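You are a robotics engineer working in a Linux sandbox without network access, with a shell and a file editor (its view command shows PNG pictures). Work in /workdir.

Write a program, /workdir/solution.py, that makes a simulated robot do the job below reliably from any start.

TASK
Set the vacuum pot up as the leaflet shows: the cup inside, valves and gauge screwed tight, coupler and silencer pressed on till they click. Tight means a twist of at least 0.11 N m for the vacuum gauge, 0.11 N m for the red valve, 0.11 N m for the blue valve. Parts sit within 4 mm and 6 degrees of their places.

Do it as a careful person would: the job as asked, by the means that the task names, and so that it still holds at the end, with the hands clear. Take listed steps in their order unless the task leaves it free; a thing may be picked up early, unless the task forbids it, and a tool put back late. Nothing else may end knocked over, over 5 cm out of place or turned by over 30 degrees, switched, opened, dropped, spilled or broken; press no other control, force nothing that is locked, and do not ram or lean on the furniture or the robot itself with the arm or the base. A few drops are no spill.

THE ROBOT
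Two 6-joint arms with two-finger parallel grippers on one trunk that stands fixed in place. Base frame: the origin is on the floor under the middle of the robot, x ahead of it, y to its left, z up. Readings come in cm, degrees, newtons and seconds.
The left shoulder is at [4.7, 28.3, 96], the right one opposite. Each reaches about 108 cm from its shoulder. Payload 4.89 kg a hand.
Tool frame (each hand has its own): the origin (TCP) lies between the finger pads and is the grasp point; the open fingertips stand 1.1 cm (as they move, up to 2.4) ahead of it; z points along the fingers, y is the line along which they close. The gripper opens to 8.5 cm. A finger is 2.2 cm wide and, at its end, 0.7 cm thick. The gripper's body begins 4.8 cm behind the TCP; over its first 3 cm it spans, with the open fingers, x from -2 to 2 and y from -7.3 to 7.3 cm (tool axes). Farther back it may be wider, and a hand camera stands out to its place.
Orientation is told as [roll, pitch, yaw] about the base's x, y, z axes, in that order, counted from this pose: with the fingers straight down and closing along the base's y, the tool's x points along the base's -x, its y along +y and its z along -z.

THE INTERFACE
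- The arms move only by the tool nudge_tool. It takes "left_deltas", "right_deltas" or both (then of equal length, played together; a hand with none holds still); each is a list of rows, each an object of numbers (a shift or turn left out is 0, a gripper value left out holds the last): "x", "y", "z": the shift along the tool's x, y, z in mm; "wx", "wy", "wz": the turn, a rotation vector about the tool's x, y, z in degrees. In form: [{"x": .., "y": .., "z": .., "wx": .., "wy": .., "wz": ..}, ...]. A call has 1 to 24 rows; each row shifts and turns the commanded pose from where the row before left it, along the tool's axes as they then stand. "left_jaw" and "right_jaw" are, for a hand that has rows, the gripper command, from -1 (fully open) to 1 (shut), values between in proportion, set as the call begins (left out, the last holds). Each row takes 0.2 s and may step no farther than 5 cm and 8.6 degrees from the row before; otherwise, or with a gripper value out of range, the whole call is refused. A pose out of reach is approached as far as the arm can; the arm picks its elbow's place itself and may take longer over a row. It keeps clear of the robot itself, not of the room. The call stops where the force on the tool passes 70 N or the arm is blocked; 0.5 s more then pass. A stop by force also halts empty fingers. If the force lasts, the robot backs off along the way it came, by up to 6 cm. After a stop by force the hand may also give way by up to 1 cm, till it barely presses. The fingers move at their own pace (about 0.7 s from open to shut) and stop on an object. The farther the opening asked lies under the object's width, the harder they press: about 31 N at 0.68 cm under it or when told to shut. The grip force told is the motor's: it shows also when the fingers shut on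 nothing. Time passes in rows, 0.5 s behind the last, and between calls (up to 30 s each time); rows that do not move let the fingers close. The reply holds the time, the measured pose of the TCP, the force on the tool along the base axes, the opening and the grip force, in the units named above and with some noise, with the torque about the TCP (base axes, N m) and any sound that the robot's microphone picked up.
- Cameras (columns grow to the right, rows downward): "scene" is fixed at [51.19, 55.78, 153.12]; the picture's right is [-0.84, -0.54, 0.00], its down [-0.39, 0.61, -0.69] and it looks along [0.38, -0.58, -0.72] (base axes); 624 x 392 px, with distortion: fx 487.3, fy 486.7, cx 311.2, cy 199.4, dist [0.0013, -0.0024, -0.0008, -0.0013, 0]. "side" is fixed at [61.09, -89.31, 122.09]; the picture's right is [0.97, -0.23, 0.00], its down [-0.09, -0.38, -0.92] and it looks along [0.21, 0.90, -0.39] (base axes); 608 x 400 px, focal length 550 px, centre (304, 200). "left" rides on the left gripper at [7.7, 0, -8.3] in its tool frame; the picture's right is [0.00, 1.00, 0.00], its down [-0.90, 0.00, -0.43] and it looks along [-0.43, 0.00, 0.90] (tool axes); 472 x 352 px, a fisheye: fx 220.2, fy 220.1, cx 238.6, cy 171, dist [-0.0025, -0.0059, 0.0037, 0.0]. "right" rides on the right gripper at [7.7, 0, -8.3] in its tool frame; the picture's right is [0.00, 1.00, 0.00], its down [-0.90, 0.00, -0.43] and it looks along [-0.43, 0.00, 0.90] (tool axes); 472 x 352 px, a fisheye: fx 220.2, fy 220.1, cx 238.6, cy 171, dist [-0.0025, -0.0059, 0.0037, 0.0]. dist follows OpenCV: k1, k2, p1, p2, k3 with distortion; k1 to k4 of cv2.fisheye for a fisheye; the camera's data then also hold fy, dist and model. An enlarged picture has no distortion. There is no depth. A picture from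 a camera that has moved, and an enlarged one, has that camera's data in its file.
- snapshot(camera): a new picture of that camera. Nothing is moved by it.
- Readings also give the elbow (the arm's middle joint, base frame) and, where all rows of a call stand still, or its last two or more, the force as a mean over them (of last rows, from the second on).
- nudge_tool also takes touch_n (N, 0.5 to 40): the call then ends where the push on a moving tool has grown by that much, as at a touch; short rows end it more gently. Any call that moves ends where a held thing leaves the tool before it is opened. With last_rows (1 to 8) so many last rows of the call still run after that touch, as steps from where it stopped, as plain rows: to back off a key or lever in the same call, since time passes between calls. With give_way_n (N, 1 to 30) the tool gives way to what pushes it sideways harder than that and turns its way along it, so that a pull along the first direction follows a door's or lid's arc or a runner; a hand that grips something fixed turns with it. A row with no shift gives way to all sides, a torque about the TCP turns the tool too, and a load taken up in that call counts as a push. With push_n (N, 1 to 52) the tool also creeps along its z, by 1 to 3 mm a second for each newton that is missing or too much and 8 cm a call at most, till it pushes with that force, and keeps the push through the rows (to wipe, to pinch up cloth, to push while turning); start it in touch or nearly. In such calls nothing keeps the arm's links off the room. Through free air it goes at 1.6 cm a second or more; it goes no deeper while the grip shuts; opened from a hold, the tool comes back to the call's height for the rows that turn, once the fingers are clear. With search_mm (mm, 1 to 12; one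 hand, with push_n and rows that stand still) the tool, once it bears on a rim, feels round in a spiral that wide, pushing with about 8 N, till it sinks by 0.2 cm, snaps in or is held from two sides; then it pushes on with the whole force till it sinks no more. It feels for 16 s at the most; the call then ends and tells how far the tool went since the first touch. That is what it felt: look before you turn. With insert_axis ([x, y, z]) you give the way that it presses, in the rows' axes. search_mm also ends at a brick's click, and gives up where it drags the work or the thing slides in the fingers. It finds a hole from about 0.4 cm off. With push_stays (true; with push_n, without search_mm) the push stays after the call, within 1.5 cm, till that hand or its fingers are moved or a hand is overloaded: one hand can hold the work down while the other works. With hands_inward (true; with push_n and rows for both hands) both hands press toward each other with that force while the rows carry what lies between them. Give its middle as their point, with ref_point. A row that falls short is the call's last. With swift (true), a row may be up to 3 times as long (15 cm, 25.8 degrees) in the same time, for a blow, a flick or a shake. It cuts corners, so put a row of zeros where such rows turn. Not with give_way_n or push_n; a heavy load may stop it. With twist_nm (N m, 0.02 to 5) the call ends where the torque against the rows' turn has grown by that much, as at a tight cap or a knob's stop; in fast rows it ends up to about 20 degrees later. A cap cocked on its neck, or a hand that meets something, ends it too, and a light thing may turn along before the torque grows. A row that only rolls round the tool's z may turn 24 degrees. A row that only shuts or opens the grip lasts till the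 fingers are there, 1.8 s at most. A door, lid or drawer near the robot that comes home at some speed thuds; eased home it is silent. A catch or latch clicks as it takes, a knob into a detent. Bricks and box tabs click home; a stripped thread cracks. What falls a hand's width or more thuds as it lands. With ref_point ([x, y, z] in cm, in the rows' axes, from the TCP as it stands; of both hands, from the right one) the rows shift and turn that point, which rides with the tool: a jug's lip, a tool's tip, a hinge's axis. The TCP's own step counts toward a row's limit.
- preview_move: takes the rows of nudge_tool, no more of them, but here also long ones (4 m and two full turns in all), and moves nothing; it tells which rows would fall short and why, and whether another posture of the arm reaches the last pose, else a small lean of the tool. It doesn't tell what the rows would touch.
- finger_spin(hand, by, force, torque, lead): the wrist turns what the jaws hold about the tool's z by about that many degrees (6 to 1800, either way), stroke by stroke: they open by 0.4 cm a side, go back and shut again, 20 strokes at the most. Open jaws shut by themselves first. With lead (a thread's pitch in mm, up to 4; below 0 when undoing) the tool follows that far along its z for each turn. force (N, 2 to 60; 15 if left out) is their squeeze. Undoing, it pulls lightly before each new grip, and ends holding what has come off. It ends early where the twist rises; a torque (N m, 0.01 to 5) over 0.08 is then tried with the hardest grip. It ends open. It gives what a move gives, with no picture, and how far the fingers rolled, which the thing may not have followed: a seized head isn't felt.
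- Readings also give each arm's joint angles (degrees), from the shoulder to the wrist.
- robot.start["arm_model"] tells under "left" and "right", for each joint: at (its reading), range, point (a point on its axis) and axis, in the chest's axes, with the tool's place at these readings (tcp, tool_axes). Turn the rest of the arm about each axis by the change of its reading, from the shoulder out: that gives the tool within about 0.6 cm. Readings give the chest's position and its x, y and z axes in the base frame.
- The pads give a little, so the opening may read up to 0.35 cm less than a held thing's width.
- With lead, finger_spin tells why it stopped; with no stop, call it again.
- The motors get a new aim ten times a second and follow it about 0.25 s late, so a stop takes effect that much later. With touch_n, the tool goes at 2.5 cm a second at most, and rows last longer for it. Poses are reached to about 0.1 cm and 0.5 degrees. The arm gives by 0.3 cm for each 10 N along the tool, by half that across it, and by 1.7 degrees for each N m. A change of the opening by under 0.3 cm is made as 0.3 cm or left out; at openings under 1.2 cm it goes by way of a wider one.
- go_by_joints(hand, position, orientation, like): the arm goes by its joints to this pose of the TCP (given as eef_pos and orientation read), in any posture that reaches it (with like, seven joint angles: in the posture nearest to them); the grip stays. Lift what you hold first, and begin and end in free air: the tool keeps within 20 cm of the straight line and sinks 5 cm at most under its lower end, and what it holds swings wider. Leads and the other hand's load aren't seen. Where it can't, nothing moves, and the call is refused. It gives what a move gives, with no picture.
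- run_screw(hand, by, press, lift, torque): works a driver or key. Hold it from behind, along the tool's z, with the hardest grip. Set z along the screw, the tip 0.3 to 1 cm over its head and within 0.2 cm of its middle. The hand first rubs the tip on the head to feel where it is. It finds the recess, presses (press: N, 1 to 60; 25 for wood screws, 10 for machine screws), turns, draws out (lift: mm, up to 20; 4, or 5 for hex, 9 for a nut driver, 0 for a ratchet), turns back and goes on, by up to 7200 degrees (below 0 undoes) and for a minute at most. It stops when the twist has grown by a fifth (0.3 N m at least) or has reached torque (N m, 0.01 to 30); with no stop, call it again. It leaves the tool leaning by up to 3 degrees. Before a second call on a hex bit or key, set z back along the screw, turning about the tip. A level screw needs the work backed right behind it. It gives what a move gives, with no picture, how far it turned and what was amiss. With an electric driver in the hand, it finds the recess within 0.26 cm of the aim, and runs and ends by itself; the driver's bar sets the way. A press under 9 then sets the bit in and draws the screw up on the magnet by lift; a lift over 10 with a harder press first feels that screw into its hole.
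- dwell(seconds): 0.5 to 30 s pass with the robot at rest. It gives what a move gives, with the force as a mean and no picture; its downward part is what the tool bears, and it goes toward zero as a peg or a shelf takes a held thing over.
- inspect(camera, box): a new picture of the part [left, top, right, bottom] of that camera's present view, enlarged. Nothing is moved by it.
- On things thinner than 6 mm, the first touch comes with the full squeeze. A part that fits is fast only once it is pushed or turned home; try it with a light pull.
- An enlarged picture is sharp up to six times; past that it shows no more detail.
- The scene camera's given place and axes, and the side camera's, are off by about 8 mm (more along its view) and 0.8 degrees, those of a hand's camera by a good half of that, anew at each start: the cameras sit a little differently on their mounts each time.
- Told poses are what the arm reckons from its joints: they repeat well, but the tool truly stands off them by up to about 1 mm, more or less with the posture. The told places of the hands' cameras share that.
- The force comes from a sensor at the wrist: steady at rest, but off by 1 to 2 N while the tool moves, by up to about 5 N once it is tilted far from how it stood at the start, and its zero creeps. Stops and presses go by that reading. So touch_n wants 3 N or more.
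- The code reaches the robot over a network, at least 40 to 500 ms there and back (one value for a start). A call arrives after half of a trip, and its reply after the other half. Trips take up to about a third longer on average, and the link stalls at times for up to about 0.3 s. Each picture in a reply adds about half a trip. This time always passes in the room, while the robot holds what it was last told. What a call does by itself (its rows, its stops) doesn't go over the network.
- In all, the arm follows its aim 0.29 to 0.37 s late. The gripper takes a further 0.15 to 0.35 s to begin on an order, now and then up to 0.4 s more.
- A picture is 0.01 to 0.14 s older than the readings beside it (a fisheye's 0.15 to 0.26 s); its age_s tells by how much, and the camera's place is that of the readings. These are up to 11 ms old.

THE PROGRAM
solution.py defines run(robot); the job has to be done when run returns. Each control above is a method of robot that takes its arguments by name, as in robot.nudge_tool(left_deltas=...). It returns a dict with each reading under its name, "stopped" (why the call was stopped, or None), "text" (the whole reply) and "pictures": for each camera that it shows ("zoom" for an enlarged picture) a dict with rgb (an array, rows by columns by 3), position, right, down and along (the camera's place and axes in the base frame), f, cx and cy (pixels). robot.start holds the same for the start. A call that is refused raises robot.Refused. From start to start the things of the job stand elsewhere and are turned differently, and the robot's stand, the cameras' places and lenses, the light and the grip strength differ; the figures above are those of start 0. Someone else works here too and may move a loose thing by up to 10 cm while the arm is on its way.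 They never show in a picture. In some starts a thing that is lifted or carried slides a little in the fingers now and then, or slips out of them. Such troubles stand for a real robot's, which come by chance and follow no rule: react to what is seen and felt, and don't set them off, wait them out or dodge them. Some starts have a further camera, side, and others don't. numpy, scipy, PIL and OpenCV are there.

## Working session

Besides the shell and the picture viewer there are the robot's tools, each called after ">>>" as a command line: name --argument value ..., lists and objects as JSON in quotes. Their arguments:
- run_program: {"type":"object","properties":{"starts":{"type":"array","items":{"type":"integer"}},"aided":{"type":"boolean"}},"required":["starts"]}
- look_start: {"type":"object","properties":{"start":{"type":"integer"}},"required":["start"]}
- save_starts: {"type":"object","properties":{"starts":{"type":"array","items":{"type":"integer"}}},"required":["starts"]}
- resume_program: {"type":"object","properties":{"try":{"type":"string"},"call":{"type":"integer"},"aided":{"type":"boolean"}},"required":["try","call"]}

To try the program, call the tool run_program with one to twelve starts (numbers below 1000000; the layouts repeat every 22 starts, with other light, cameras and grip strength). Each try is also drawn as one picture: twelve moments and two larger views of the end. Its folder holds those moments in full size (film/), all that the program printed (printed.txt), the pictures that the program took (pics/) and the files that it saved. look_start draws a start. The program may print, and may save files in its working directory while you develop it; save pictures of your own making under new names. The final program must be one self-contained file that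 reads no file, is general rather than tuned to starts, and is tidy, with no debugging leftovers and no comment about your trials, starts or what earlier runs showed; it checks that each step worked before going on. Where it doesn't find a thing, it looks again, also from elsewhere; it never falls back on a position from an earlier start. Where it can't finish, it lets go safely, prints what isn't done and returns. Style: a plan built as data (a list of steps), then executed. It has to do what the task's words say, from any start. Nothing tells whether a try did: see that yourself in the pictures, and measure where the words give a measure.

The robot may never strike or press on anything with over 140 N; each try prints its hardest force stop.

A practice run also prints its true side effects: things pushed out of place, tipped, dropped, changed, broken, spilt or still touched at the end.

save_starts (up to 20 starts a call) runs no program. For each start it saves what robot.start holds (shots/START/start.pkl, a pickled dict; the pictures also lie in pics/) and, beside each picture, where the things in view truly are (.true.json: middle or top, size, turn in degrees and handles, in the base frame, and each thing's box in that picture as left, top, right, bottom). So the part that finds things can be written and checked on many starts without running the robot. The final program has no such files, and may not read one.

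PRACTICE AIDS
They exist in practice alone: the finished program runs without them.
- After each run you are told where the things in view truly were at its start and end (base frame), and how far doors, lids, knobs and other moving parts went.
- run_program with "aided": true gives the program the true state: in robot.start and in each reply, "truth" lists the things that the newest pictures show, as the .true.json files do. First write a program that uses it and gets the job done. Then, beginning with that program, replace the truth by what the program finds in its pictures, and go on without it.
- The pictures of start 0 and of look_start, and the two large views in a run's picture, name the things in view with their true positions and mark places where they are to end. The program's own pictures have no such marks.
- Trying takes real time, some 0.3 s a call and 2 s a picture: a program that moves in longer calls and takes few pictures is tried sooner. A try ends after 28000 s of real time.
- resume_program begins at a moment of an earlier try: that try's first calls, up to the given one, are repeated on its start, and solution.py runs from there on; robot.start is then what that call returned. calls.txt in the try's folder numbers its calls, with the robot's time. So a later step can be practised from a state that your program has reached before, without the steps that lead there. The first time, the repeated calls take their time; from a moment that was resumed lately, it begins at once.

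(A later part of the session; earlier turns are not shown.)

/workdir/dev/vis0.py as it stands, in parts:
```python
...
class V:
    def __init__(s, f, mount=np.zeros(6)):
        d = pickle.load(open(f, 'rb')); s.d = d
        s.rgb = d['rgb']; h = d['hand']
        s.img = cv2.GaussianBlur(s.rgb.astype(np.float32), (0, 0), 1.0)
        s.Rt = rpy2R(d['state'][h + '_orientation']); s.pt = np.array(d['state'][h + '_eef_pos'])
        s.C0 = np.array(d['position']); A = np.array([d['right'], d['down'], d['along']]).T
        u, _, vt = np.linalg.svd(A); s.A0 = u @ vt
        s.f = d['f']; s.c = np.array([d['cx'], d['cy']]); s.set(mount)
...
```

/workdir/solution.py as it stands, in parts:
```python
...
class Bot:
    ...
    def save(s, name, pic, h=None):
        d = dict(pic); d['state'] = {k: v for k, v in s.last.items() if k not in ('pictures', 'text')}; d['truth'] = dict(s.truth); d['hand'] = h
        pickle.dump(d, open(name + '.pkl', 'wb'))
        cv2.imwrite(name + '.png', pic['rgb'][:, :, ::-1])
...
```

View /tmp/a.png

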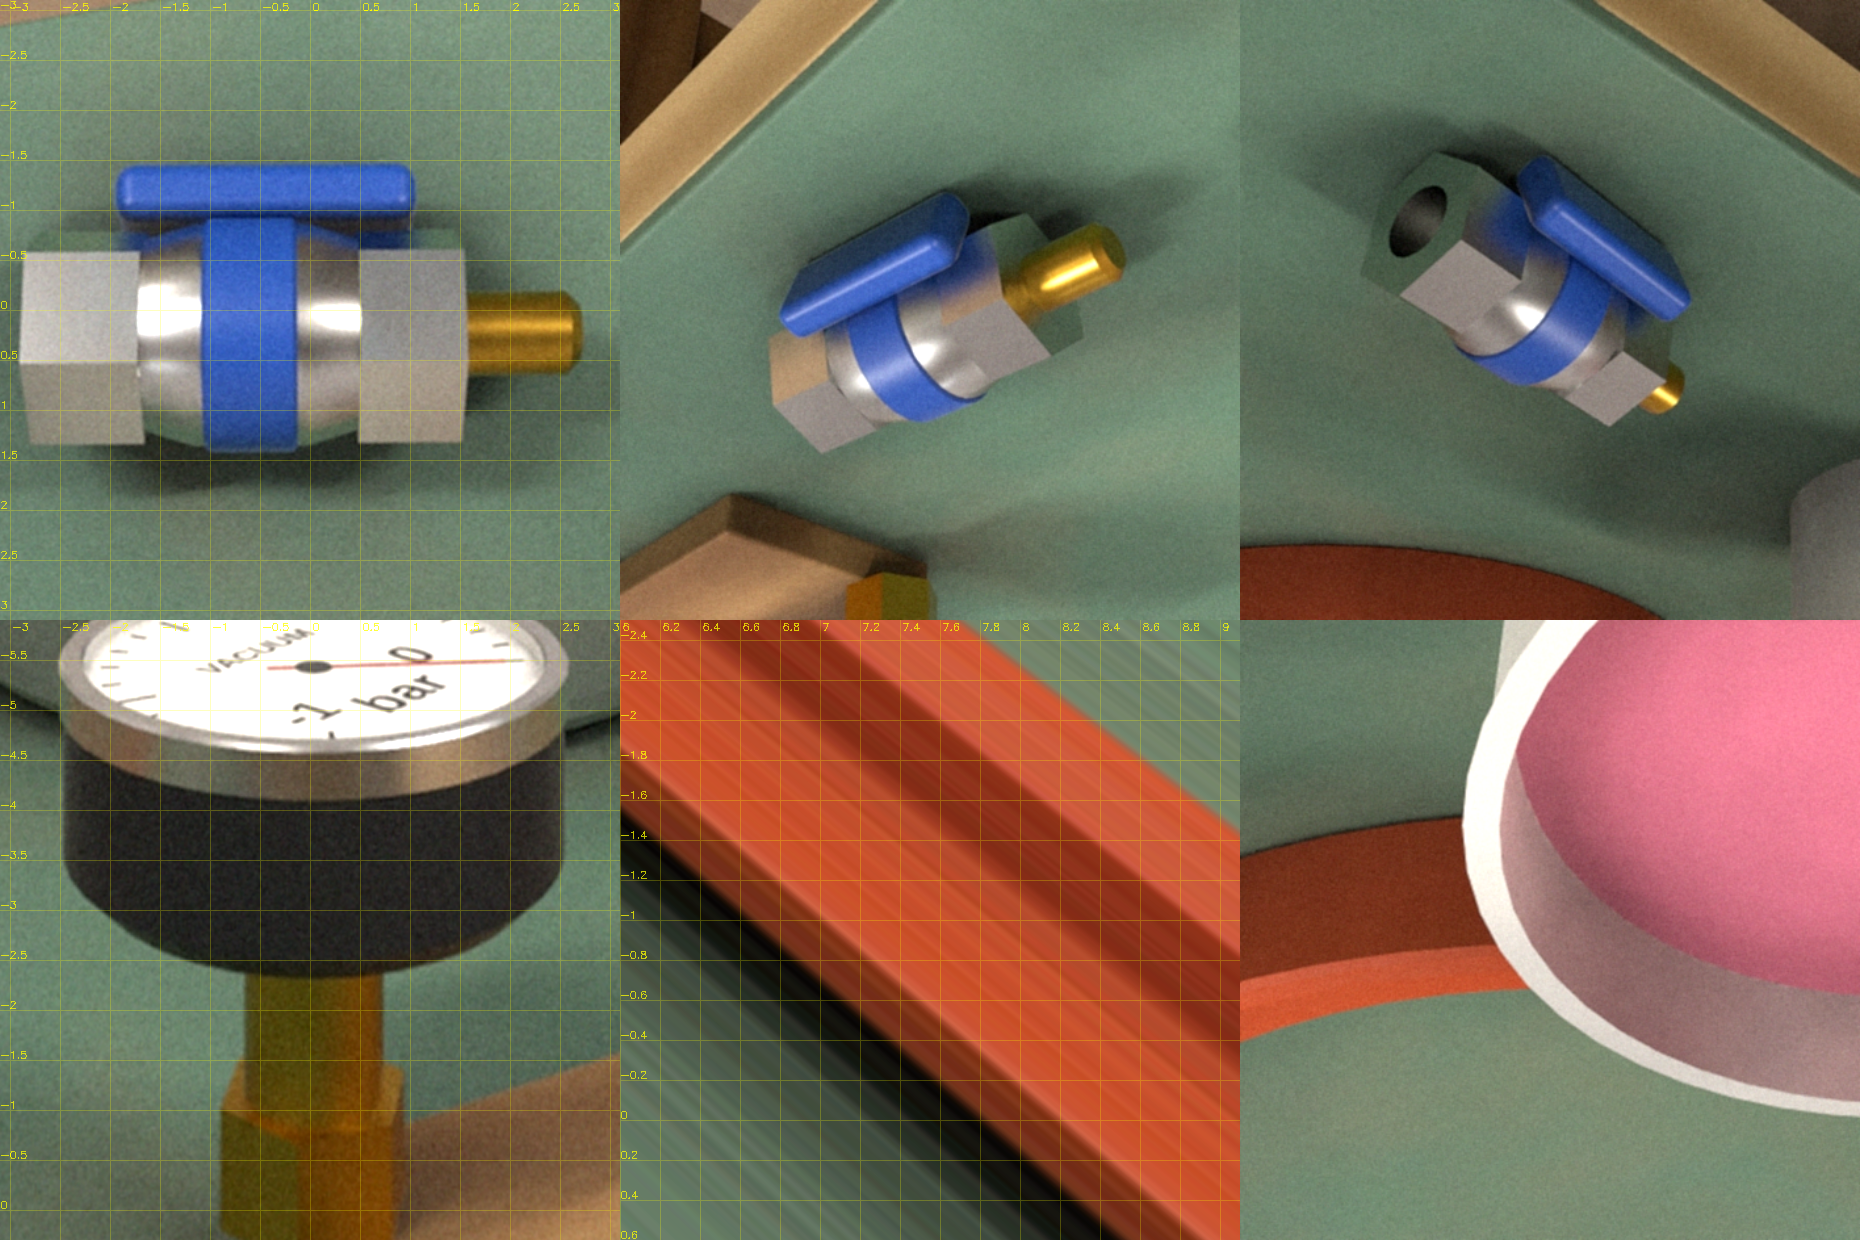

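View /tmp/b.png

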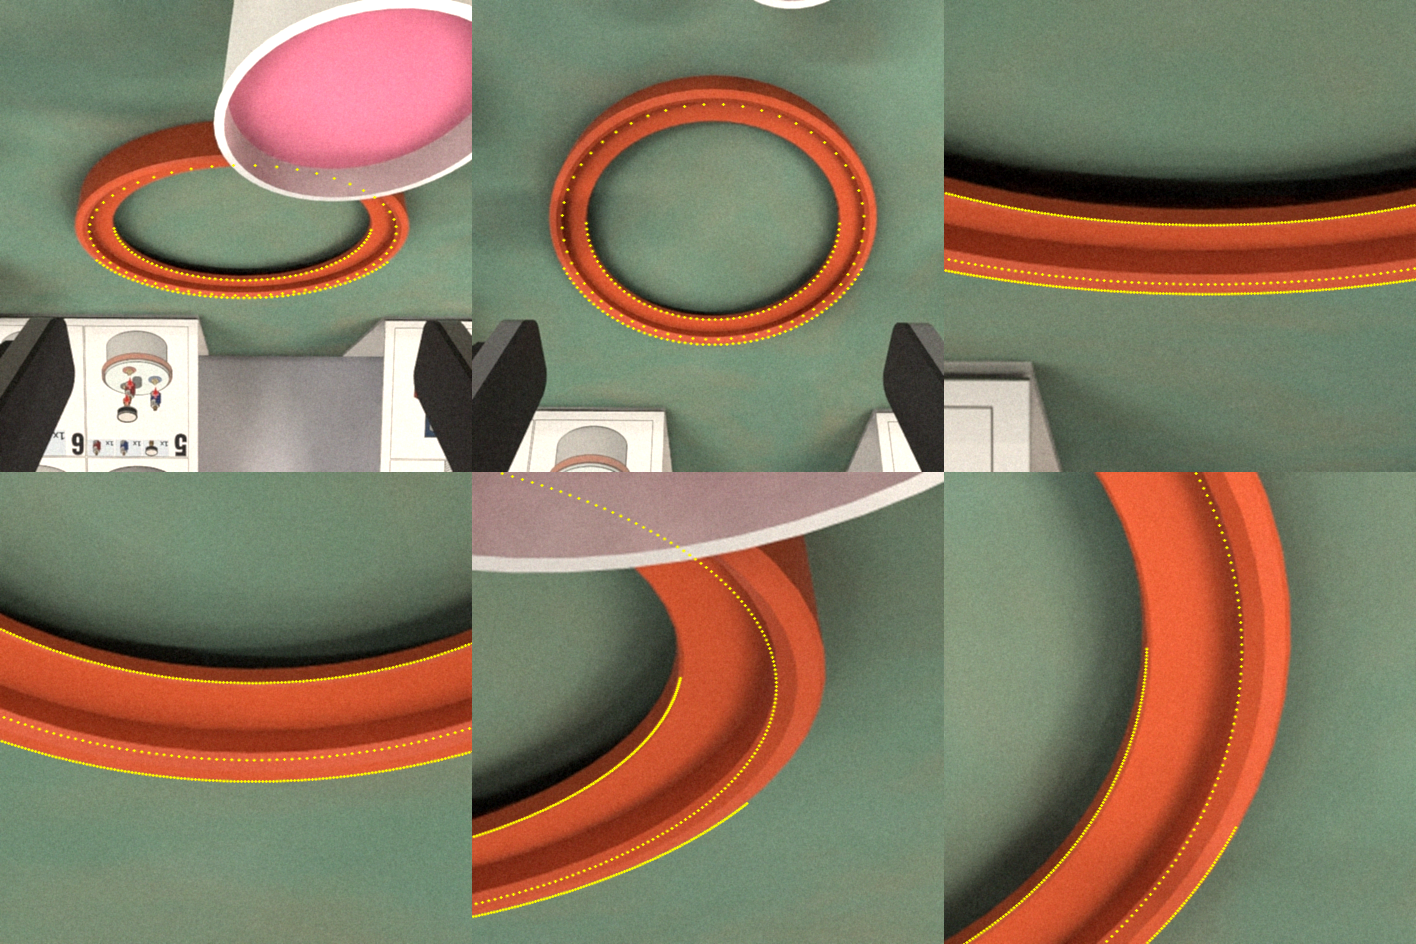

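```bash
mkdir -p /workdir/src; cd /workdir/src; cat > a_base.py <<'E'
import math
from dataclasses import dataclass, field

import cv2
import numpy as np
from scipy.optimize import least_squares
from scipy.spatial.transform import Rotation

SIDES = ("left", "right")
X, Y, UP = np.eye(3)


class Trouble(Exception):
    """A step did not come out as it should."""


# ---------------------------------------------------------------- geometry

def unit(v):
    v = np.asarray(v, float)
    return v / (np.linalg.norm(v, axis=-1, keepdims=True) + 1e-12)


def flat(v):
    return np.asarray(v, float) * [1, 1, 0]


def span(a, b):
    """Level distance between two points."""
    return math.hypot(a[0] - b[0], a[1] - b[1])


def heading(degrees):
    return np.array([math.cos(math.radians(degrees)), math.sin(math.radians(degrees)), 0.0])


def bearing(v):
    return math.degrees(math.atan2(v[1], v[0]))


def between(a, b):
    """Angle between two directions, in degrees."""
    return math.degrees(math.acos(np.clip(unit(a) @ unit(b), -1, 1)))


def wrap(degrees):
    return (degrees + 180) % 360 - 180


def turn(rotvec):
    """Matrix (or stack of matrices) of a rotation vector in degrees."""
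    return Rotation.from_rotvec(rotvec, degrees=True).as_matrix()


def turn_of(matrix):
    return Rotation.from_matrix(matrix).as_rotvec(degrees=True)


def axes(z, x):
    """Axes with the given z, and with x as near to the given one as can be."""
    z = unit(z)
    y = unit(np.cross(z, x))
    return np.column_stack([np.cross(y, z), y, z])


@dataclass
class Pose:
    p: np.ndarray
    R: np.ndarray = field(default_factory=lambda: np.eye(3))

    def __post_init__(self):
        self.p = np.array(self.p, float)

    def __matmul__(self, other):
        return Pose(self.p + self.R @ other.p, self.R @ other.R)

    def __call__(self, points):
        return self.p + np.asarray(points, float) @ self.R.T

    def local(self, points):
        return (np.asarray(points, float) - self.p) @ self.R

    def inverse(self):
        return Pose(-self.R.T @ self.p, self.R.T)

    def shifted(self, by):
        return Pose(self.p + by, self.R)

    def at_height(self, z):
        return Pose([self.p[0], self.p[1], z], self.R)

    @property
    def axis(self):
        return self.R[:, 2]

E
cat > b_arm.py <<'E'

# ---------------------------------------------------------------- arms

FULL_OPENING = 8.5
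PAD_HALF, PAD_LENGTH = 1.1, 3.74
ROLL_LIMIT = 168.0
CAMERA = Pose([7.7, 0, -8.3], axes([-0.431, 0, 0.902], Y))
FINGERS_DOWN = np.diag([-1.0, 1.0, -1.0])


def tip_depth(opening):
    """How far the fingertips stand ahead of the TCP; they swing on 5.75 cm links."""
    return math.sqrt(5.75 ** 2 - (opening / 2 - 0.57) ** 2) - 3.3


class Link:
    """The robot's controls, with the newest readings."""

    def __init__(self, robot):
        self.robot = robot
        self.readings = robot.start

    def call(self, control, **arguments):
        reply = getattr(self.robot, control)(**arguments)
        if "left_eef_pos" in reply:
            self.readings = reply
        return reply


class Arm:
    """One arm: its kinematics, its readings and its plain moves."""

    def __init__(self, link, side):
        self.link, self.side = link, side
        model = link.readings["arm_model"][side]
        base, shoulder, _, elbow, wrist1, wrist2, wrist3 = np.array(model["point"], float)
        across = unit(model["axis"][1])
        self.base = base + link.readings["chest position"]
        self.upper = np.linalg.norm(np.cross(elbow - shoulder, across))
        self.fore = np.linalg.norm(np.cross(wrist1 - elbow, across))
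        self.offset = (wrist2 - base) @ across
        self.knuckle = abs((wrist3 - wrist2) @ unit(model["axis"][5]))
        self.hand = abs((model["tcp"] - wrist2) @ unit(model["axis"][6]))
        self.aim = self.pose
        self.home = self.pose
        self.mount = np.zeros(6)

    def read(self, name):
        return self.link.readings[f"{self.side}_{name}"]

    @property
    def pose(self):
        R = Rotation.from_euler("xyz", self.read("orientation"), degrees=True).as_matrix()
        return Pose(self.read("eef_pos"), R @ FINGERS_DOWN)

    @property
    def opening(self):
        return self.read("width")

    @property
    def force(self):
        return np.array(self.read("wrist_force"), float)

    def outward(self, point):
        return unit(flat(point - self.base))

    def wrist(self, p, z):
        """For a TCP and finger direction: the wrist's centre, the shoulder's axis, the knuckle's."""
        centre = p - self.hand * z
        lean = math.degrees(math.asin(np.clip(self.offset / span(centre, self.base), -1, 1)))
        across = heading(bearing(centre - self.base) - lean + 90)
        return centre, across, unit(np.cross(z, across))

    def roll(self, pose):
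        knuckle = self.wrist(pose.p, pose.axis)[2]
        return math.degrees(math.atan2(knuckle @ pose.R[:, 1], -knuckle @ pose.R[:, 0]))

    def with_roll(self, p, z, roll):
        return Pose(p, axes(z, -self.wrist(p, z)[2]) @ turn(UP * roll))

    def slack(self, pose):
        """How much reach is left at a pose (cm); negative where the arm can't take it."""
        centre, across, knuckle = self.wrist(pose.p, pose.axis)
        if abs(self.roll(pose)) > ROLL_LIMIT or abs(across @ pose.axis) > 0.9:
            return -99.0
        stretch = np.linalg.norm(np.cross(centre - self.knuckle * knuckle - self.base, across))
        return self.upper + self.fore - stretch

    def leg(self, a, b, step, swing):
        """Poses from a to b: straight for the TCP, and the way round that the wrist allows."""
        roll_a, roll_b = self.roll(a), self.roll(b)
        tip = unit(np.cross(a.axis, b.axis)) * between(a.axis, b.axis)

        def at(t):
            return self.with_roll(a.p + t * (b.p - a.p), turn(tip * t) @ a.axis,
                                  roll_a + t * (roll_b - roll_a))

        direct = turn_of(a.R.T @ b.R)
        if np.linalg.norm(direct) < 30 and abs(roll_b - roll_a) < 90:
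            def at(t):
                return Pose(a.p + t * (b.p - a.p), a.R @ turn(direct * t))

        probe = [at(t) for t in np.linspace(0, 1, 5)]
        angle = 4 * max(np.linalg.norm(turn_of(m.R.T @ n.R)) for m, n in zip(probe, probe[1:]))
        count = max(1, math.ceil(max(np.linalg.norm(b.p - a.p) / step, angle / swing)))
        return [at(t) for t in np.arange(1, count + 1) / count]

    def route(self, stops, start=None, step=4.5, swing=7.8):
        poses = [start or self.aim]
        for stop in stops:
            poses += self.leg(poses[-1], stop, step, swing)
        return poses[1:]

    def rows(self, poses):
        rows = []
        for a, b in zip([self.aim] + poses, poses):
            numbers = np.r_[10 * a.local(b.p), turn_of(a.R.T @ b.R)].round(4)
            rows.append(dict(zip(("x", "y", "z", "wx", "wy", "wz"), map(float, numbers))))
        return rows

    def play(self, poses, opening=None, **options):
        """Follows the poses, a row for each, until the end or a stop. Gives the last reply."""
        if opening is not None:
            options[f"{self.side}_jaw"] = float(np.clip(1 - 2 * opening / FULL_OPENING, -1, 1))
        for first in range(0, len(poses), 24):
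            batch = poses[first:first + 24]
            reply = self.link.call("nudge_tool", **{f"{self.side}_deltas": self.rows(batch)}, **options)
            self.aim = batch[-1]
            if reply["stopped"] or "out of reach" in reply["text"] or "push_n" in options:
                self.aim = self.pose
                break
        return reply

    def go(self, *stops, step=4.5, swing=7.8, rest=0, **options):
        poses = self.route(stops, step=step, swing=swing)
        return self.play(poses + poses[-1:] * rest, **options)

    def grip(self, opening):
        self.play([self.aim], opening=opening)
        return self.opening

E
cat > c_view.py <<'E'

# ---------------------------------------------------------------- pictures

class View:
    """An enlarged picture from a hand camera, with that camera's corrected place."""

    def __init__(self, picture, tool, opening, mount):
        self.rgb = picture["rgb"].astype(np.float32)
        self.size = np.array(self.rgb.shape[1::-1])
        self.tool, self.opening = tool, opening
        self.told = Pose(picture["position"], axes(picture["along"], picture["right"]))
        self.f, self.centre = picture["f"], np.array([picture["cx"], picture["cy"]])
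        self.blurred = {}
        self.remount(mount)

    def remount(self, mount):
        """mount: the camera's shift (cm) and turn (degrees) on the hand, in tool axes."""
        self.camera = Pose(self.told.p + self.tool.R @ mount[:3],
                           turn(self.tool.R @ mount[3:]) @ self.told.R)

    def project(self, points):
        q = self.camera.local(points)
        return q[..., :2] / np.maximum(q[..., 2:], 0.5) * self.f + self.centre

    def shows(self, pixels, border=3):
        return ((pixels > border) & (pixels < self.size - 1 - border)).all(-1)

    def soft(self, sigma):
        if sigma not in self.blurred:
            self.blurred[sigma] = cv2.GaussianBlur(self.rgb, (0, 0), sigma)
        return self.blurred[sigma]

    def normals(self, points, tangents):
        """Pixels of points on edges, and the directions across these edges in the picture."""
        pixels = self.project(points)
        along = unit(self.project(points + 0.01 * tangents) - pixels)
        return pixels, along[..., ::-1] * [1, -1]

    def find_edges(self, pixels, normals, reach):
        """The best edge within reach of each pixel, along its normal, and its contrast."""
        steps = np.arange(-reach - 1, reach + 1.01, 0.5)
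        profile = sample(self.soft(1.0), pixels[:, None] + normals[:, None] * steps[:, None])
        slope = np.linalg.norm(profile[:, 2:] - profile[:, :-2], axis=2)
        steps = steps[1:-1]
        peak = (slope[:, 1:-1] >= slope[:, :-2]) & (slope[:, 1:-1] >= slope[:, 2:])
        worth = np.sqrt(slope[:, 1:-1]) * peak * (1 - 0.6 * (steps[1:-1] / reach) ** 2)
        k, i = worth.argmax(1) + 1, np.arange(len(pixels))
        a, b, c = slope[i, k - 1], slope[i, k], slope[i, k + 1]
        fine = np.clip(0.5 * (a - c) / np.minimum(a - 2 * b + c, -1e-6), -1, 1)
        return pixels + normals * (steps[k] + 0.5 * fine)[:, None], b * peak[i, k - 1]

    def edge_score(self, pixels, normals, scale):
        """How well each of a batch of outlines lies on edges: 0 to 1."""
        image = self.soft(scale)
        step = sample(image, pixels + scale * normals) - sample(image, pixels - scale * normals)
        contrast = np.sqrt((step * step).sum(-1))
        return (contrast / (contrast + 14) * self.shows(pixels)).mean(-1)


def sample(image, pixels):
    pixels = np.clip(pixels, -9, 9999).astype(np.float32)
    return cv2.remap(image, pixels, None, cv2.INTER_LINEAR, borderMode=cv2.BORDER_REPLICATE)


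def camera_of(tool):
    return tool @ CAMERA


def enlarge(arm, point, radius):
    """An enlarged picture of a ball of that radius round the point."""
    lens = arm.link.robot.start["pictures"][arm.side]
    height, width = lens["rgb"].shape[:2]
    q = camera_of(arm.pose).local(point)
    middle = unit(q[:2]) * math.radians(between(q, UP)) * lens["f"] + [lens["cx"], lens["cy"]]
    half = max(lens["f"] * math.atan(radius / np.linalg.norm(q)), 25)
    middle = np.clip(middle, half, np.array([width, height]) - half)
    box = [int(round(n)) for n in (*(middle - half), *(middle + half))]
    picture = arm.link.call("inspect", camera=arm.side, box=box)["pictures"]["zoom"]
    return View(picture, arm.pose, arm.opening, arm.mount)


def search(score, start, spread, rounds=8, batch=240):
    """Cross-entropy search for the best value of a score that takes a batch of guesses."""
    random = np.random.default_rng(1)
    best, mean, cover = np.array(start, float), np.array(start, float), np.diag(np.square(spread, dtype=float))
    for _ in range(rounds):
        guesses = np.vstack([best, random.multivariate_normal(mean, cover, batch, check_valid="ignore")])
        scores = score(guesses)
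        elite = guesses[np.argsort(-scores)[:batch // 10]]
        best, mean = elite[0], elite.mean(0)
        cover = 0.75 * np.atleast_2d(np.cov(elite.T)) + 0.25 * cover
    return best, scores.max()


def polish(outline, start, reaches, stiffness=0.0):
    """Fits outline(x), a list of (view, points, tangents), to the edges in the views.

    Gives x and the share of the outline that then lies on an edge."""
    x = start = np.array(start, float)
    for reach in reaches:
        found = []
        for view, points, tangents in outline(x):
            pixels, normals = view.normals(points, tangents)
            edges, contrast = view.find_edges(pixels, normals, reach)
            shown = view.shows(pixels)
            found.append((edges, normals, np.clip((contrast - 3) / 6, 0, 1) * shown, shown))

        def misses(x):
            return np.concatenate([((edges - view.project(points)) * normals).sum(1)
                                   for (view, points, _), (edges, normals, _, _) in zip(outline(x), found)])

        weights, shown = (np.concatenate([f[i] for f in found]) for i in (2, 3))
        x = least_squares(lambda x: np.r_[misses(x) * weights, (x - start) * stiffness], x,
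                          loss="cauchy", f_scale=max(0.5, reach / 5), max_nfev=12).x
    return x, ((np.abs(misses(x)) < 1.2) & (weights > 0.2)).sum() / max(shown.sum(), 0.5 * len(shown))


def line(a, b, count):
    a, b = np.array(a, float), np.array(b, float)
    t = (np.arange(count)[:, None] + 0.5) / count
    return a + t * (b - a), np.tile(unit(b - a), (count, 1))


def joined(pieces):
    return tuple(np.concatenate(column) for column in zip(*pieces))


def pad_outline(opening, signs):
    """The edges of the finger pads that the hand's own camera sees, in the tool frame."""
    y, tip = opening / 2, tip_depth(opening)
    front, rear = tip - 0.5, tip - PAD_LENGTH
    points, tangents = joined([
        line([-1.1, y, front], [-1.1, y, rear + 0.3], 24),
        line([-0.65, y, tip], [0.65, y, tip], 14),
        line([1.09, y + 0.152, front], [1.09, y + 0.152, rear + 0.3], 24),
        line([1.09, y + 0.657, front], [1.09, y + 0.657, rear + 0.7], 24),
        line([1.09, y + 0.25, rear], [1.09, y + 0.55, rear], 8)])
    return joined([(points * [1, s, 1], tangents * [1, s, 1]) for s in signs])


def mount_from_fingers(shots):
    """The camera's true seat on the hand, from (view, finger signs) pairs that show the pads."""
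    outlines = []
    for view, signs in shots:
        view.remount(np.zeros(6))
        points, tangents = pad_outline(view.opening, signs)
        outlines.append((view, view.tool(points), tangents @ view.tool.R.T))

    def score(shifts, scale):
        total = 0
        for view, points, tangents in outlines:
            pixels = view.project(points - (shifts @ view.tool.R.T)[:, None])
            total += view.edge_score(pixels, view.normals(points, tangents)[1], scale)
        return total

    def outline(mount):
        for view, _, _ in outlines:
            view.remount(mount)
        return outlines

    seeds = [search(lambda s: score(s, 5.0), CAMERA.axis * depth, [0.45] * 3, 6, 400)[0]
             for depth in (-1.0, 0.0, 1.0)]
    shifts = [search(lambda s: score(s, 2.0), seed, [0.12] * 3, 5) for seed in seeds]
    shift = max(shifts, key=lambda found: found[1])[0]
    return polish(outline, np.r_[shift, 0, 0, 0], (6, 4, 3, 2), [0, 0, 0, 0.5, 0.5, 0.5])


def calibrate(arm):
    """Finds how the hand's camera sits; tells how much of the pads' outline was seen."""
    shots = []
    for opening, groups in ((2.0, [(-1, 1)]), (FULL_OPENING, [(-1,), (1,)])):
        arm.grip(opening)
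        for signs in groups:
            middle = [0, np.mean(signs) * (opening / 2 + 0.3), tip_depth(opening) - 1.9]
            shots.append((enlarge(arm, arm.pose(middle), 2.7), signs))
    arm.mount, share = mount_from_fingers(shots)
    return share

E
cat > /workdir/dev/hooks.py <<'E'

# ---- development hooks
import pickle, time
np.set_printoptions(suppress=True, linewidth=200, precision=2)
TRUTH = {}
_call = Link.call
def _logged(self, control, **kw):
    t = time.time()
    rep = _call(self, control, **kw)
    self.n = getattr(self, 'n', 0) + 1
    for th in rep.get('truth') or []: TRUTH[th['name']] = th
    if control != 'inspect':
        h = kw.get('hand') or ('left' if 'left_deltas' in kw else 'right')
        l = self.readings
        extra = ' / '.join(x for x in rep['text'].split('\n') if not x.startswith(('left_', 'right_', 'chest', 'clock', 'left joints', 'right joints', 'stops so far')))
        opt = {k: (len(v) if 'deltas' in k else (round(v, 2) if isinstance(v, float) else v)) for k, v in kw.items() if k != 'hand'}
        print(f'  [{self.n}] {l["clock"]} {control[:6]}', ' '.join(f'{k.replace("_deltas","").replace("left_","").replace("right_","")}={v}' for k, v in opt.items()), l[h + '_eef_pos'], l[h + '_orientation'], 'F', l[h + '_wrist_force'], 'M', l[h + '_moment'], 'w', l[h + '_width'], l[h + '_gripper_force'], '|', extra[:330])
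    return rep
Link.call = _logged
_enlarge = enlarge
TAG = ['']
def enlarge(arm, point, radius):
    v = _enlarge(arm, point, radius)
    name = f'v{arm.link.n:03d}{TAG[0]}'
    pic = dict(rgb=v.rgb.astype(np.uint8), position=v.told.p, along=v.told.axis, right=v.told.R[:, 0], f=v.f, cx=v.centre[0], cy=v.centre[1])
    pickle.dump(dict(pic=pic, tool=(v.tool.p, v.tool.R), opening=v.opening, mount=arm.mount, side=arm.side, truth=dict(TRUTH), point=np.array(point), radius=radius), open(name + '.pkl', 'wb'))
    v.name = name
    return v
def look_pose(point, yaw, elev, dist):
    along = heading(yaw) * math.cos(math.radians(elev)) - UP * math.sin(math.radians(elev))
    cam = Pose(np.array(point) - along * dist, axes(along, heading(yaw + 90)))
    return cam @ CAMERA.inverse()
def down(p, yaw=0., tilt=0., toward=None):
    R = turn(UP * yaw) @ FINGERS_DOWN
    return Pose(p, turn(heading((yaw if toward is None else toward) - 90) * tilt) @ R)
def tc(name): return np.array(TRUTH[name]['centre'], float)
def ring(c, r, n=60, a0=0, a1=360):
    a = np.radians(a0 + (np.arange(n) + .5) * (a1 - a0) / n)
    return np.array(c) + r * np.stack([np.cos(a), np.sin(a), 0 * a], 1), np.stack([-np.sin(a), np.cos(a), 0 * a], 1)
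def setup(robot):
    link = Link(robot); link.n = 0
    for th in robot.start.get('truth') or []: TRUTH[th['name']] = th
    return link, Arm(link, 'left'), Arm(link, 'right')
E
cat > /workdir/dev/b.sh <<'E'
#!/bin/bash
cd /workdir; cat src/[a-y]_*.py dev/hooks.py "$@" > solution.py
E
cat > /workdir/dev/e3.py <<'E'
def run(robot):
    link, L, R = setup(robot)
    print(L.upper, L.fore, L.offset, L.knuckle, L.hand, R.offset, L.roll(L.pose), R.roll(R.pose))
    R.go(down([72,-25,100]), rest=2); TAG[0]='cal'
    t=time.process_time(); print(calibrate(R), R.mount, time.process_time()-t)
    pot = tc('vacuum pot'); lid = tc('pot lid')
    TAG[0]='lid'
    for yaw, el, d in ((10,50,22),(50,35,24),(-20,25,22)):
        R.go(look_pose(lid, yaw, el, d), rest=2); enlarge(R, lid, 9); enlarge(R, lid+[-4,-2,0], 2.5); enlarge(R, lid, 2.5)
    R.go(R.aim.at_height(98)); TAG[0]='pot'
    for yaw, el, d in ((20,60,27),(50,30,30)):
        R.go(look_pose(pot+[0,0,4], yaw, el, d), rest=2); enlarge(R, pot+[0,0,2], 10); enlarge(R, pot+[0,0,-4], 4); enlarge(R, pot+[0,0,4.3]+heading(yaw+90)*7.5, 2.5)
    o = R.outward(pot); g = pot*[1,1,0]+[0,0,83.2]-o*7.6
    G = down(g, bearing(o)+90)
    R.go(G.at_height(92), opening=4); R.go(G, step=2, touch_n=8); R.grip(0)
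    R.go(R.aim.shifted(UP*1.0), step=.3, rest=3); R.go(G, step=.3, rest=3)
    for k in range(3): R.go(R.aim.shifted([-2.4,0,0]), step=.6)
    R.grip(4); R.go(R.aim.shifted(UP*12))
E
/workdir/dev/b.sh dev/e3.py
```

```text
(no output)
```

>>> run_program --starts '[0]' --aided true

```text
start 0: the program ran to its end; ended at 52 s after 37 calls; force stops 0; side effects: none; picture: runs/005_start0/film.png
truly, at the start (base frame, cm): vacuum pot middle [94.4, -8.1, 78.2], turned 49.0 degrees; silicone cup middle [72.9, 21.2, 77.0], turned 102.0 degrees; gasket middle [88.6, 19.0, 74.9], turned -84.0 degrees; pot lid middle [94.1, -31.5, 75.8], turned 5.0 degrees; red valve middle [70.5, -6.1, 75.2], turned -161.0 degrees; blue valve middle [71.0, 10.8, 75.0], turned 170.0 degrees; vacuum gauge middle [76.9, 2.4, 77.6], turned -69.0 degrees; hose coupler middle [75.3, -29.8, 75.0], turned -14.0 degrees; silencer middle [78.1, -31.6, 74.8], turned -57.0 degrees; fittings board middle [75.3, -12.0, 74.9], turned -90.0 degrees
truly, at the end (base frame, cm): vacuum pot middle [87.4, -8.3, 78.2], turned 48.0 degrees; silicone cup middle [72.9, 21.2, 77.0], turned 102.0 degrees; gasket middle [88.6, 19.0, 74.9], turned -84.0 degrees; pot lid middle [94.1, -31.5, 75.8], turned 5.0 degrees; red valve middle [70.5, -6.1, 75.2], turned -161.0 degrees; blue valve middle [71.0, 10.8, 75.0], turned 170.0 degrees; vacuum gauge middle [76.9, 2.4, 77.6], turned -69.0 degrees; hose coupler middle [75.3, -29.8, 75.0], turned -14.0 degrees; silencer middle [78.1, -31.6, 74.8], turned -57.0 degrees; fittings board middle [75.3, -12.0, 74.9], turned -90.0 degrees; vacuum pot leaflet middle [117.9, -6.0, 87.3], turned -90.0 degrees
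13 -2.5911886239699498
  [1] 2.0 nudge_ right=6 [72.02, -24.98, 99.99] [0.0, 0.0, -0.1] F [-0.4, -0.2, 0.2] M [0.02, -0.06, -0.01] w 8.5 0.1 | 
  [2] 3.7 nudge_ right=1 jaw=0.53 [72.01, -24.98, 99.97] [0.0, 0.0, -0.1] F [-0.6, 0.1, -0.1] M [-0.04, -0.1, 0.0] w 1.95 0.1 | 
  [4] 6.2 nudge_ right=1 jaw=-1.0 [72.01, -24.98, 99.97] [0.0, 0.0, -0.1] F [-0.4, -0.3, 0.4] M [0.02, -0.06, -0.01] w 8.5 0.1 | 
0.9813829787234043 [ 0.3  -0.41  0.46  0.24 -0.34  0.21] 0.962798068
  [7] 10.2 nudge_ right=8 [89.57, -32.23, 86.55] [0.0, -14.3, 10.0] F [-0.1, 0.2, 0.6] M [-0.02, -0.01, -0.01] w 8.5 0.1 | 
  [11] 13.8 nudge_ right=8 [88.48, -38.27, 86.17] [-0.2, -29.6, 50.1] F [-0.1, 0.5, 1.4] M [-0.12, 0.07, 0.03] w 8.5 0.1 | 
  [15] 18.3 nudge_ right=12 [85.94, -28.48, 83.62] [0.0, -39.3, -19.7] F [-0.9, -1.8, 0.6] M [0.25, -0.1, 0.18] w 8.5 0.0 | 
  [19] 21.0 nudge_ right=4 [85.94, -28.49, 97.91] [-0.1, -39.1, -19.7] F [-0.9, -1.2, -0.2] M [0.16, -0.14, 0.1] w 8.5 0.0 | 
  [20] 23.9 nudge_ right=10 [89.54, -9.83, 97.96] [-0.1, -4.6, 20.3] F [-0.2, -0.4, 0.1] M [0.08, -0.03, 0.02] w 8.5 0.0 | 
  [24] 27.4 nudge_ right=8 [84.85, -19.49, 94.78] [0.2, -34.6, 49.8] F [0.8, 0.4, 0.9] M [-0.09, 0.16, 0.08] w 8.5 0.2 | 
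  [28] 31.6 nudge_ right=10 jaw=0.06 [87.35, -10.72, 92.05] [0.1, 0.0, 111.1] F [0.1, -0.7, -0.2] M [0.1, 0.02, 0.0] w 4.02 0.0 | 
  [29] 36.0 nudge_ right=5 touch_n=8 [87.31, -10.78, 83.22] [0.1, -0.1, 111.0] F [-0.4, 0.0, -0.2] M [0.0, -0.06, 0.02] w 4.02 0.1 | 
  [30] 37.6 nudge_ right=1 jaw=1.0 [87.34, -10.77, 83.25] [-0.3, 0.0, 111.0] F [0.2, -0.4, -0.3] M [0.16, -0.23, -0.02] w 0.9 31.7 | 
  [31] 39.9 nudge_ right=7 [87.35, -10.75, 83.98] [0.1, 0.0, 111.0] F [2.0, 0.5, -7.4] M [-0.01, -0.04, 0.0] w 0.9 31.2 | 
  [32] 42.2 nudge_ right=7 [87.25, -10.78, 83.39] [-0.2, 0.0, 111.0] F [-5.7, -2.5, -0.2] M [0.13, -0.17, 0.03] w 0.9 30.8 | 
  [33] 44.1 nudge_ right=5 [85.12, -10.75, 83.27] [-0.6, 0.1, 110.7] F [5.4, -1.0, -2.6] M [0.02, -0.15, -0.14] w 0.9 30.7 | 
  [34] 45.9 nudge_ right=5 [82.73, -10.78, 83.26] [-0.7, 0.1, 110.8] F [4.1, -0.6, -2.8] M [0.2, -0.31, -0.19] w 0.9 31.1 | 
  [35] 47.9 nudge_ right=5 [80.33, -10.79, 83.28] [-0.6, 0.0, 110.7] F [4.9, 0.5, -3.8] M [0.02, -0.19, -0.14] w 0.9 31.0 | 
  [36] 50.0 nudge_ right=1 jaw=0.06 [80.28, -10.79, 83.28] [-0.7, 0.1, 110.7] F [0.3, 0.2, -0.5] M [-0.02, 0.03, 0.0] w 4.06 0.0 | 
  [37] 51.5 nudge_ right=3 [80.07, -10.85, 95.23] [-0.2, 0.2, 111.2] F [-0.3, -0.1, -0.6] M [0.01, -0.03, -0.02] w 4.06 0.1 |
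```

```bash
cd /workdir/dev; cat > off.py <<'E'
import glob, sys
exec(''.join(open(f).read() for f in sorted(glob.glob('/workdir/src/[a-y]_*.py'))))
import pickle, time
np.set_printoptions(suppress=True, linewidth=200, precision=3)
def load(f, mount=None):
    d = pickle.load(open(f, 'rb'))
    v = View(d['pic'], Pose(*d['tool']), d['opening'], d['mount'] if mount is None else mount); v.d = d; v.name = f.split('/')[-1][:-4]
    return v
def ring(c, r, n=60, a0=0, a1=360):
    a = np.radians(a0 + (np.arange(n) + .5) * (a1 - a0) / n)
    return np.array(c) + r * np.stack([np.cos(a), np.sin(a), 0 * a], 1), np.stack([-np.sin(a), np.cos(a), 0 * a], 1)
def img(v, pts=(), gain=1.4, sc=1.0, col=(255, 255, 0), label=None):
    im = cv2.resize(np.clip(v.rgb * gain, 0, 255).astype(np.uint8), None, fx=sc, fy=sc, interpolation=cv2.INTER_CUBIC if sc > 1 else cv2.INTER_AREA)
    for P in pts:
        for p in (v.project(P) + .5) * sc - .5: cv2.circle(im, tuple(np.round(np.clip(p, -1e3, 1e4) * 16).astype(int)), 12, col, -1, cv2.LINE_AA, 4)
    cv2.putText(im, label or getattr(v, 'name', ''), (3, 12), 0, .42, (255, 255, 255))
    return im
def sheet(ims, out='/tmp/a.png', cols=3):
    h = max(i.shape[0] for i in ims); w = max(i.shape[1] for i in ims); rows = -(-len(ims) // cols)
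    S = np.zeros((rows * h, cols * w, 3), np.uint8)
    for k, i in enumerate(ims): S[(k // cols) * h:(k // cols) * h + i.shape[0], (k % cols) * w:(k % cols) * w + i.shape[1]] = i
    cv2.imwrite(out, S[:, :, ::-1])
def plane(v, O, U, W, ru, rw, px, step=.5, gain=1.4):
    a = np.arange(ru[0], ru[1], px); b = np.arange(rw[0], rw[1], px)
    im = np.clip(sample(v.rgb, v.project(np.array(O, float) + a[None, :, None] * np.array(U) + b[:, None, None] * np.array(W))) * gain, 0, 255).astype(np.uint8); ov = im.copy()
    for a in np.arange(np.ceil(ru[0] / step) * step, ru[1], step):
        x = int(round((a - ru[0]) / px)); cv2.line(ov, (x, 0), (x, im.shape[0]), (255, 255, 0), 1); cv2.putText(im, '%g' % round(a, 2), (x + 2, 10), 0, .35, (255, 255, 0))
    for a in np.arange(np.ceil(rw[0] / step) * step, rw[1], step):
        y = int(round((a - rw[0]) / px)); cv2.line(ov, (0, y), (im.shape[1], y), (255, 255, 0), 1); cv2.putText(im, '%g' % round(a, 2), (0, y - 2), 0, .35, (255, 255, 0))
    return cv2.addWeighted(im, .78, ov, .22, 0)
def runviews(n, pat='*'): return [load(f) for f in sorted(glob.glob(f'/workdir/runs/{n}*/v*{pat}.pkl'))]
E
python3 - <<'E'
from off import *
vs=runviews('005','lid')+runviews('005','pot')
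sheet([img(v,sc=.8) for v in vs],cols=5)
E
```

```text
(no output)
```

View /tmp/a.png

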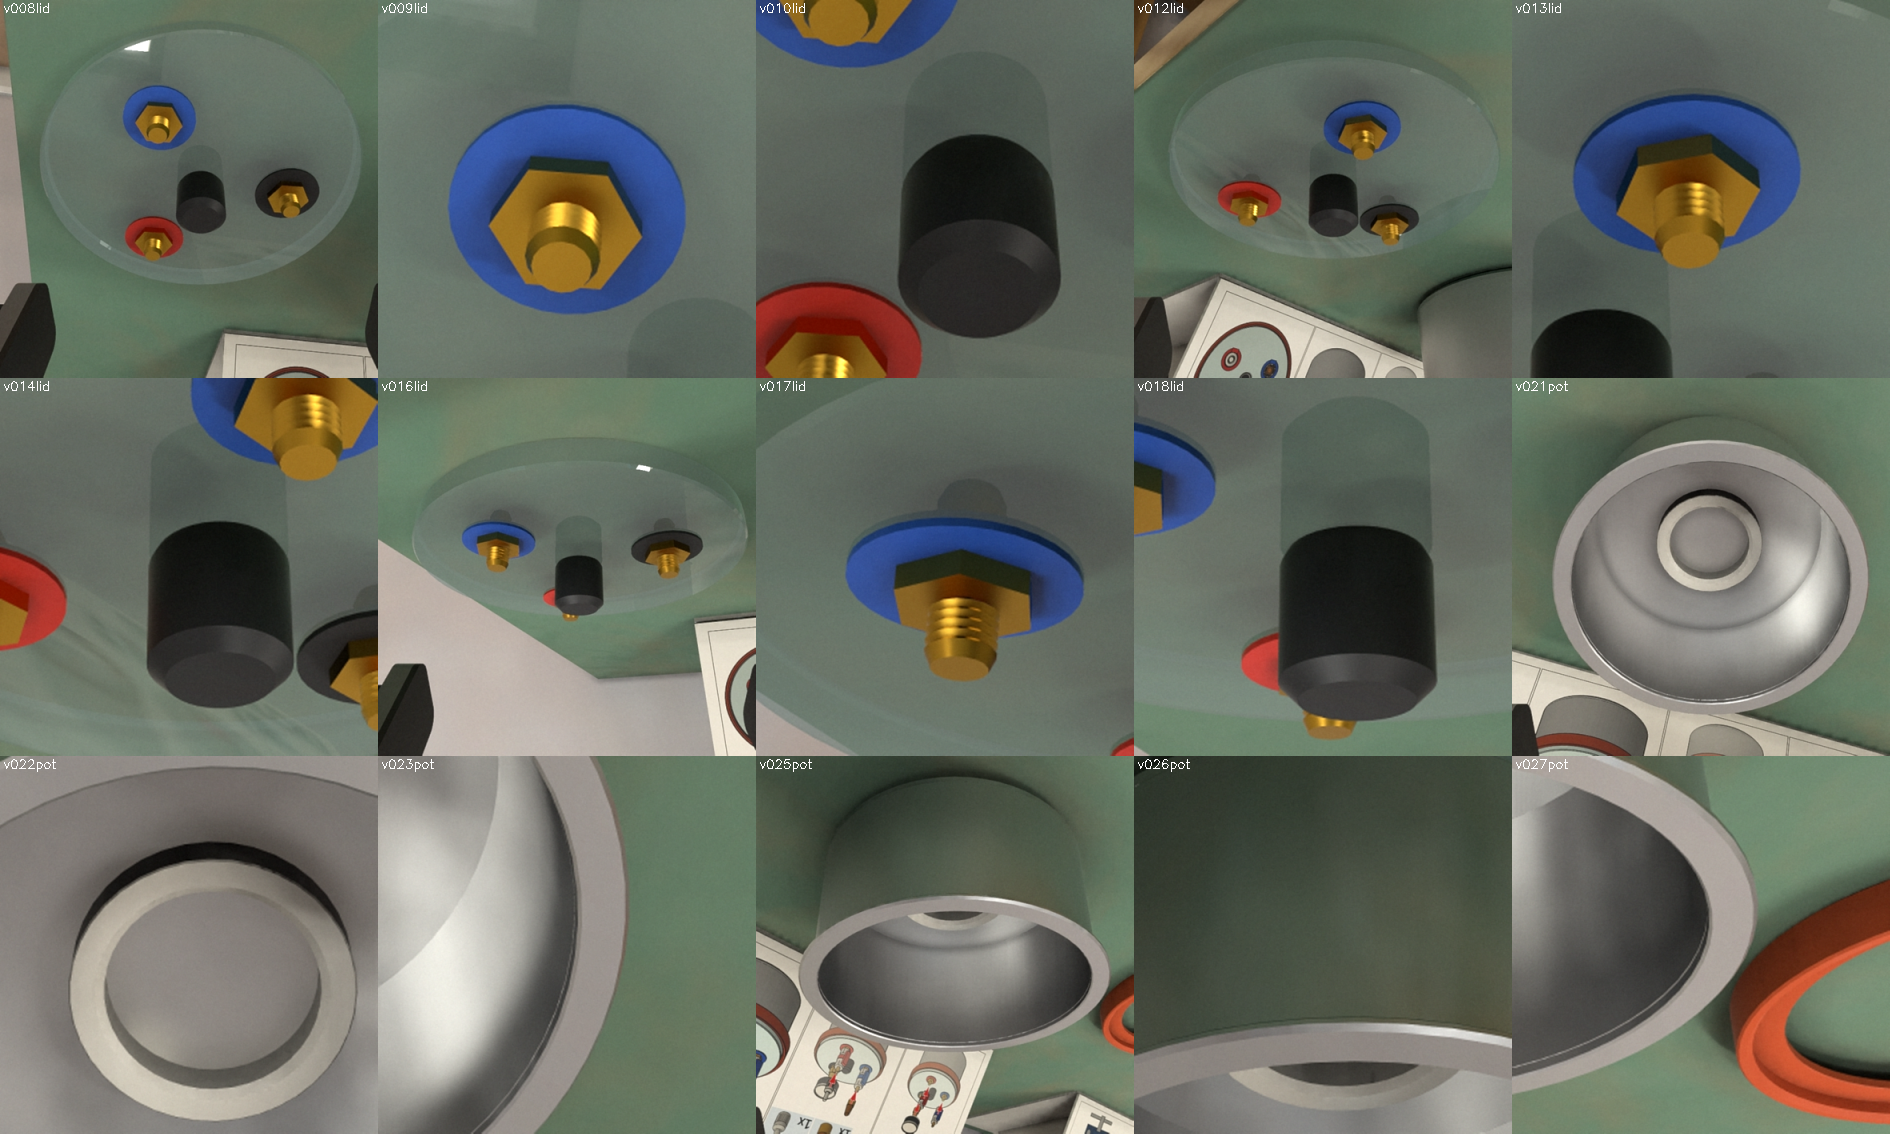

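```bash
cd /workdir/dev; cat > dim2.py <<'E'
from off import *
vs=runviews('005','lid')
W=[v for v in vs if v.f<900]
def onz(v,uv,z):
    r=v.camera.R@np.r_[(np.array(uv)-v.centre)/v.f,1]; return v.camera.p+r*(z-v.camera.p[2])/r[2]
g=[onz(vs[0],np.array(p)/.8,75.2) for p in ((160,118),(154,237),(287,191))]
print(g)
def far(v,c,r,n=40,half=90):
    b=bearing(np.array(c)-v.camera.p); return (v,*ring(c,r,n,b-half,b+half))
def near(v,c,r,n=40,half=90):
    b=bearing(np.array(c)-v.camera.p)+180; return (v,*ring(c,r,n,b-half,b+half))
def m(x):
    out=[]
    for v in vs:
        for k in range(3):
            c=[x[2*k],x[2*k+1],x[6]]
            out.append((v,*ring(c,x[7],60)))
    return out
x,sh=polish(m,np.r_[g[0][:2],g[1][:2],g[2][:2],75.2,1.55],(8,6,4,3,2,2)); print(x,sh)
P=x[:6].reshape(3,2); c=P.mean(0); print(c,[(np.linalg.norm(p-c),bearing(p-c)) for p in P])
ims=[]
for v in (vs[4],vs[7]):
    O=np.r_[P[0],74]; U=unit(np.cross(O-v.camera.p,UP)); ims.append(plane(v,O,U,-UP,(-1.7,1.7),(-3.2,.2),.0056,.2))
v=vs[8]; O=np.r_[c,74]; U=unit(np.cross(O-v.camera.p,UP)); ims.append(plane(v,O,U,-UP,(-2,2),(-4.2,-.2),.0066,.2))
ps=runviews('005','pot')
def mp(x):
    out=[]
    for v in (ps[0],ps[2],ps[3],ps[5]):
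        n=60 if v.f<1000 else 300
        out+=[far(v,x[:3],x[3],n,100),near(v,x[:3],x[4],n,100)]
    return out
x,sh=polish(mp,[94.4,-8.1,82.5,8.1,7.2],(6,4,3,2,2)); print(x,sh); pc=x[:2]
def ms(x):
    out=[]
    for v in (ps[0],ps[1]):
        out+=[(v,*ring([*pc,x[0]],x[1])),(v,*ring([*pc,x[0]],x[2])),far(v,[*pc,x[3]],x[4],30,50)]
    return out
x,sh=polish(ms,[75,3.2,2.45,74.3,2.45],(12,9,6,4,3,2)); print(x,sh)
ims.append(img(ps[1],[o[1] for o in ms(x)[3:]],sc=1.28))
# coupler, silencer from run 003 (right hand)
mount=vs[0].d['mount']
import pickle
def old(n):
    d=pickle.load(open(f'../runs/003_start0/{n}.pkl','rb')); s=d['state']
    R=Rotation.from_euler('xyz',s['right_orientation'],degrees=True).as_matrix()@FINGERS_DOWN
    return View(d,Pose(s['right_eef_pos'],R),8.5,mount)
a=heading(-14); ims.append(plane(old('couph0'),[75.3,-29.8,75],a,np.cross(a,UP),(-2.5,2.5),(-2.5,2.5),.0082,.25))
a=heading(-147)*math.cos(.14)-UP*math.sin(.14); ims.append(plane(old('siles0'),[78.1,-31.6,74.8],a,unit(np.cross(a,UP)),(-2.5,2.5),(-2.5,2.5),.0082,.25))
sheet(ims)
E
python3 dim2.py
```

```text
[array([ 90.539, -34.043,  75.2  ]), array([ 98.369, -33.422,  75.2  ]), array([ 93.756, -27.021,  75.2  ])]
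[ 90.505 -34.07   98.233 -33.431  93.793 -27.058  75.382   1.672] 0.6523143164693218
[ 94.177 -31.52 ] [(np.float64(4.471339167048472), -145.21964004455344), (np.float64(4.4838270217824325), -25.223921639353765), (np.float64(4.477885923000503), 94.91659463470961)]
[94.485 -8.14  82.693  7.958  7.17 ] 0.7305555555555555
[74.73   3.142  2.702 75.279  2.423] 0.53
```

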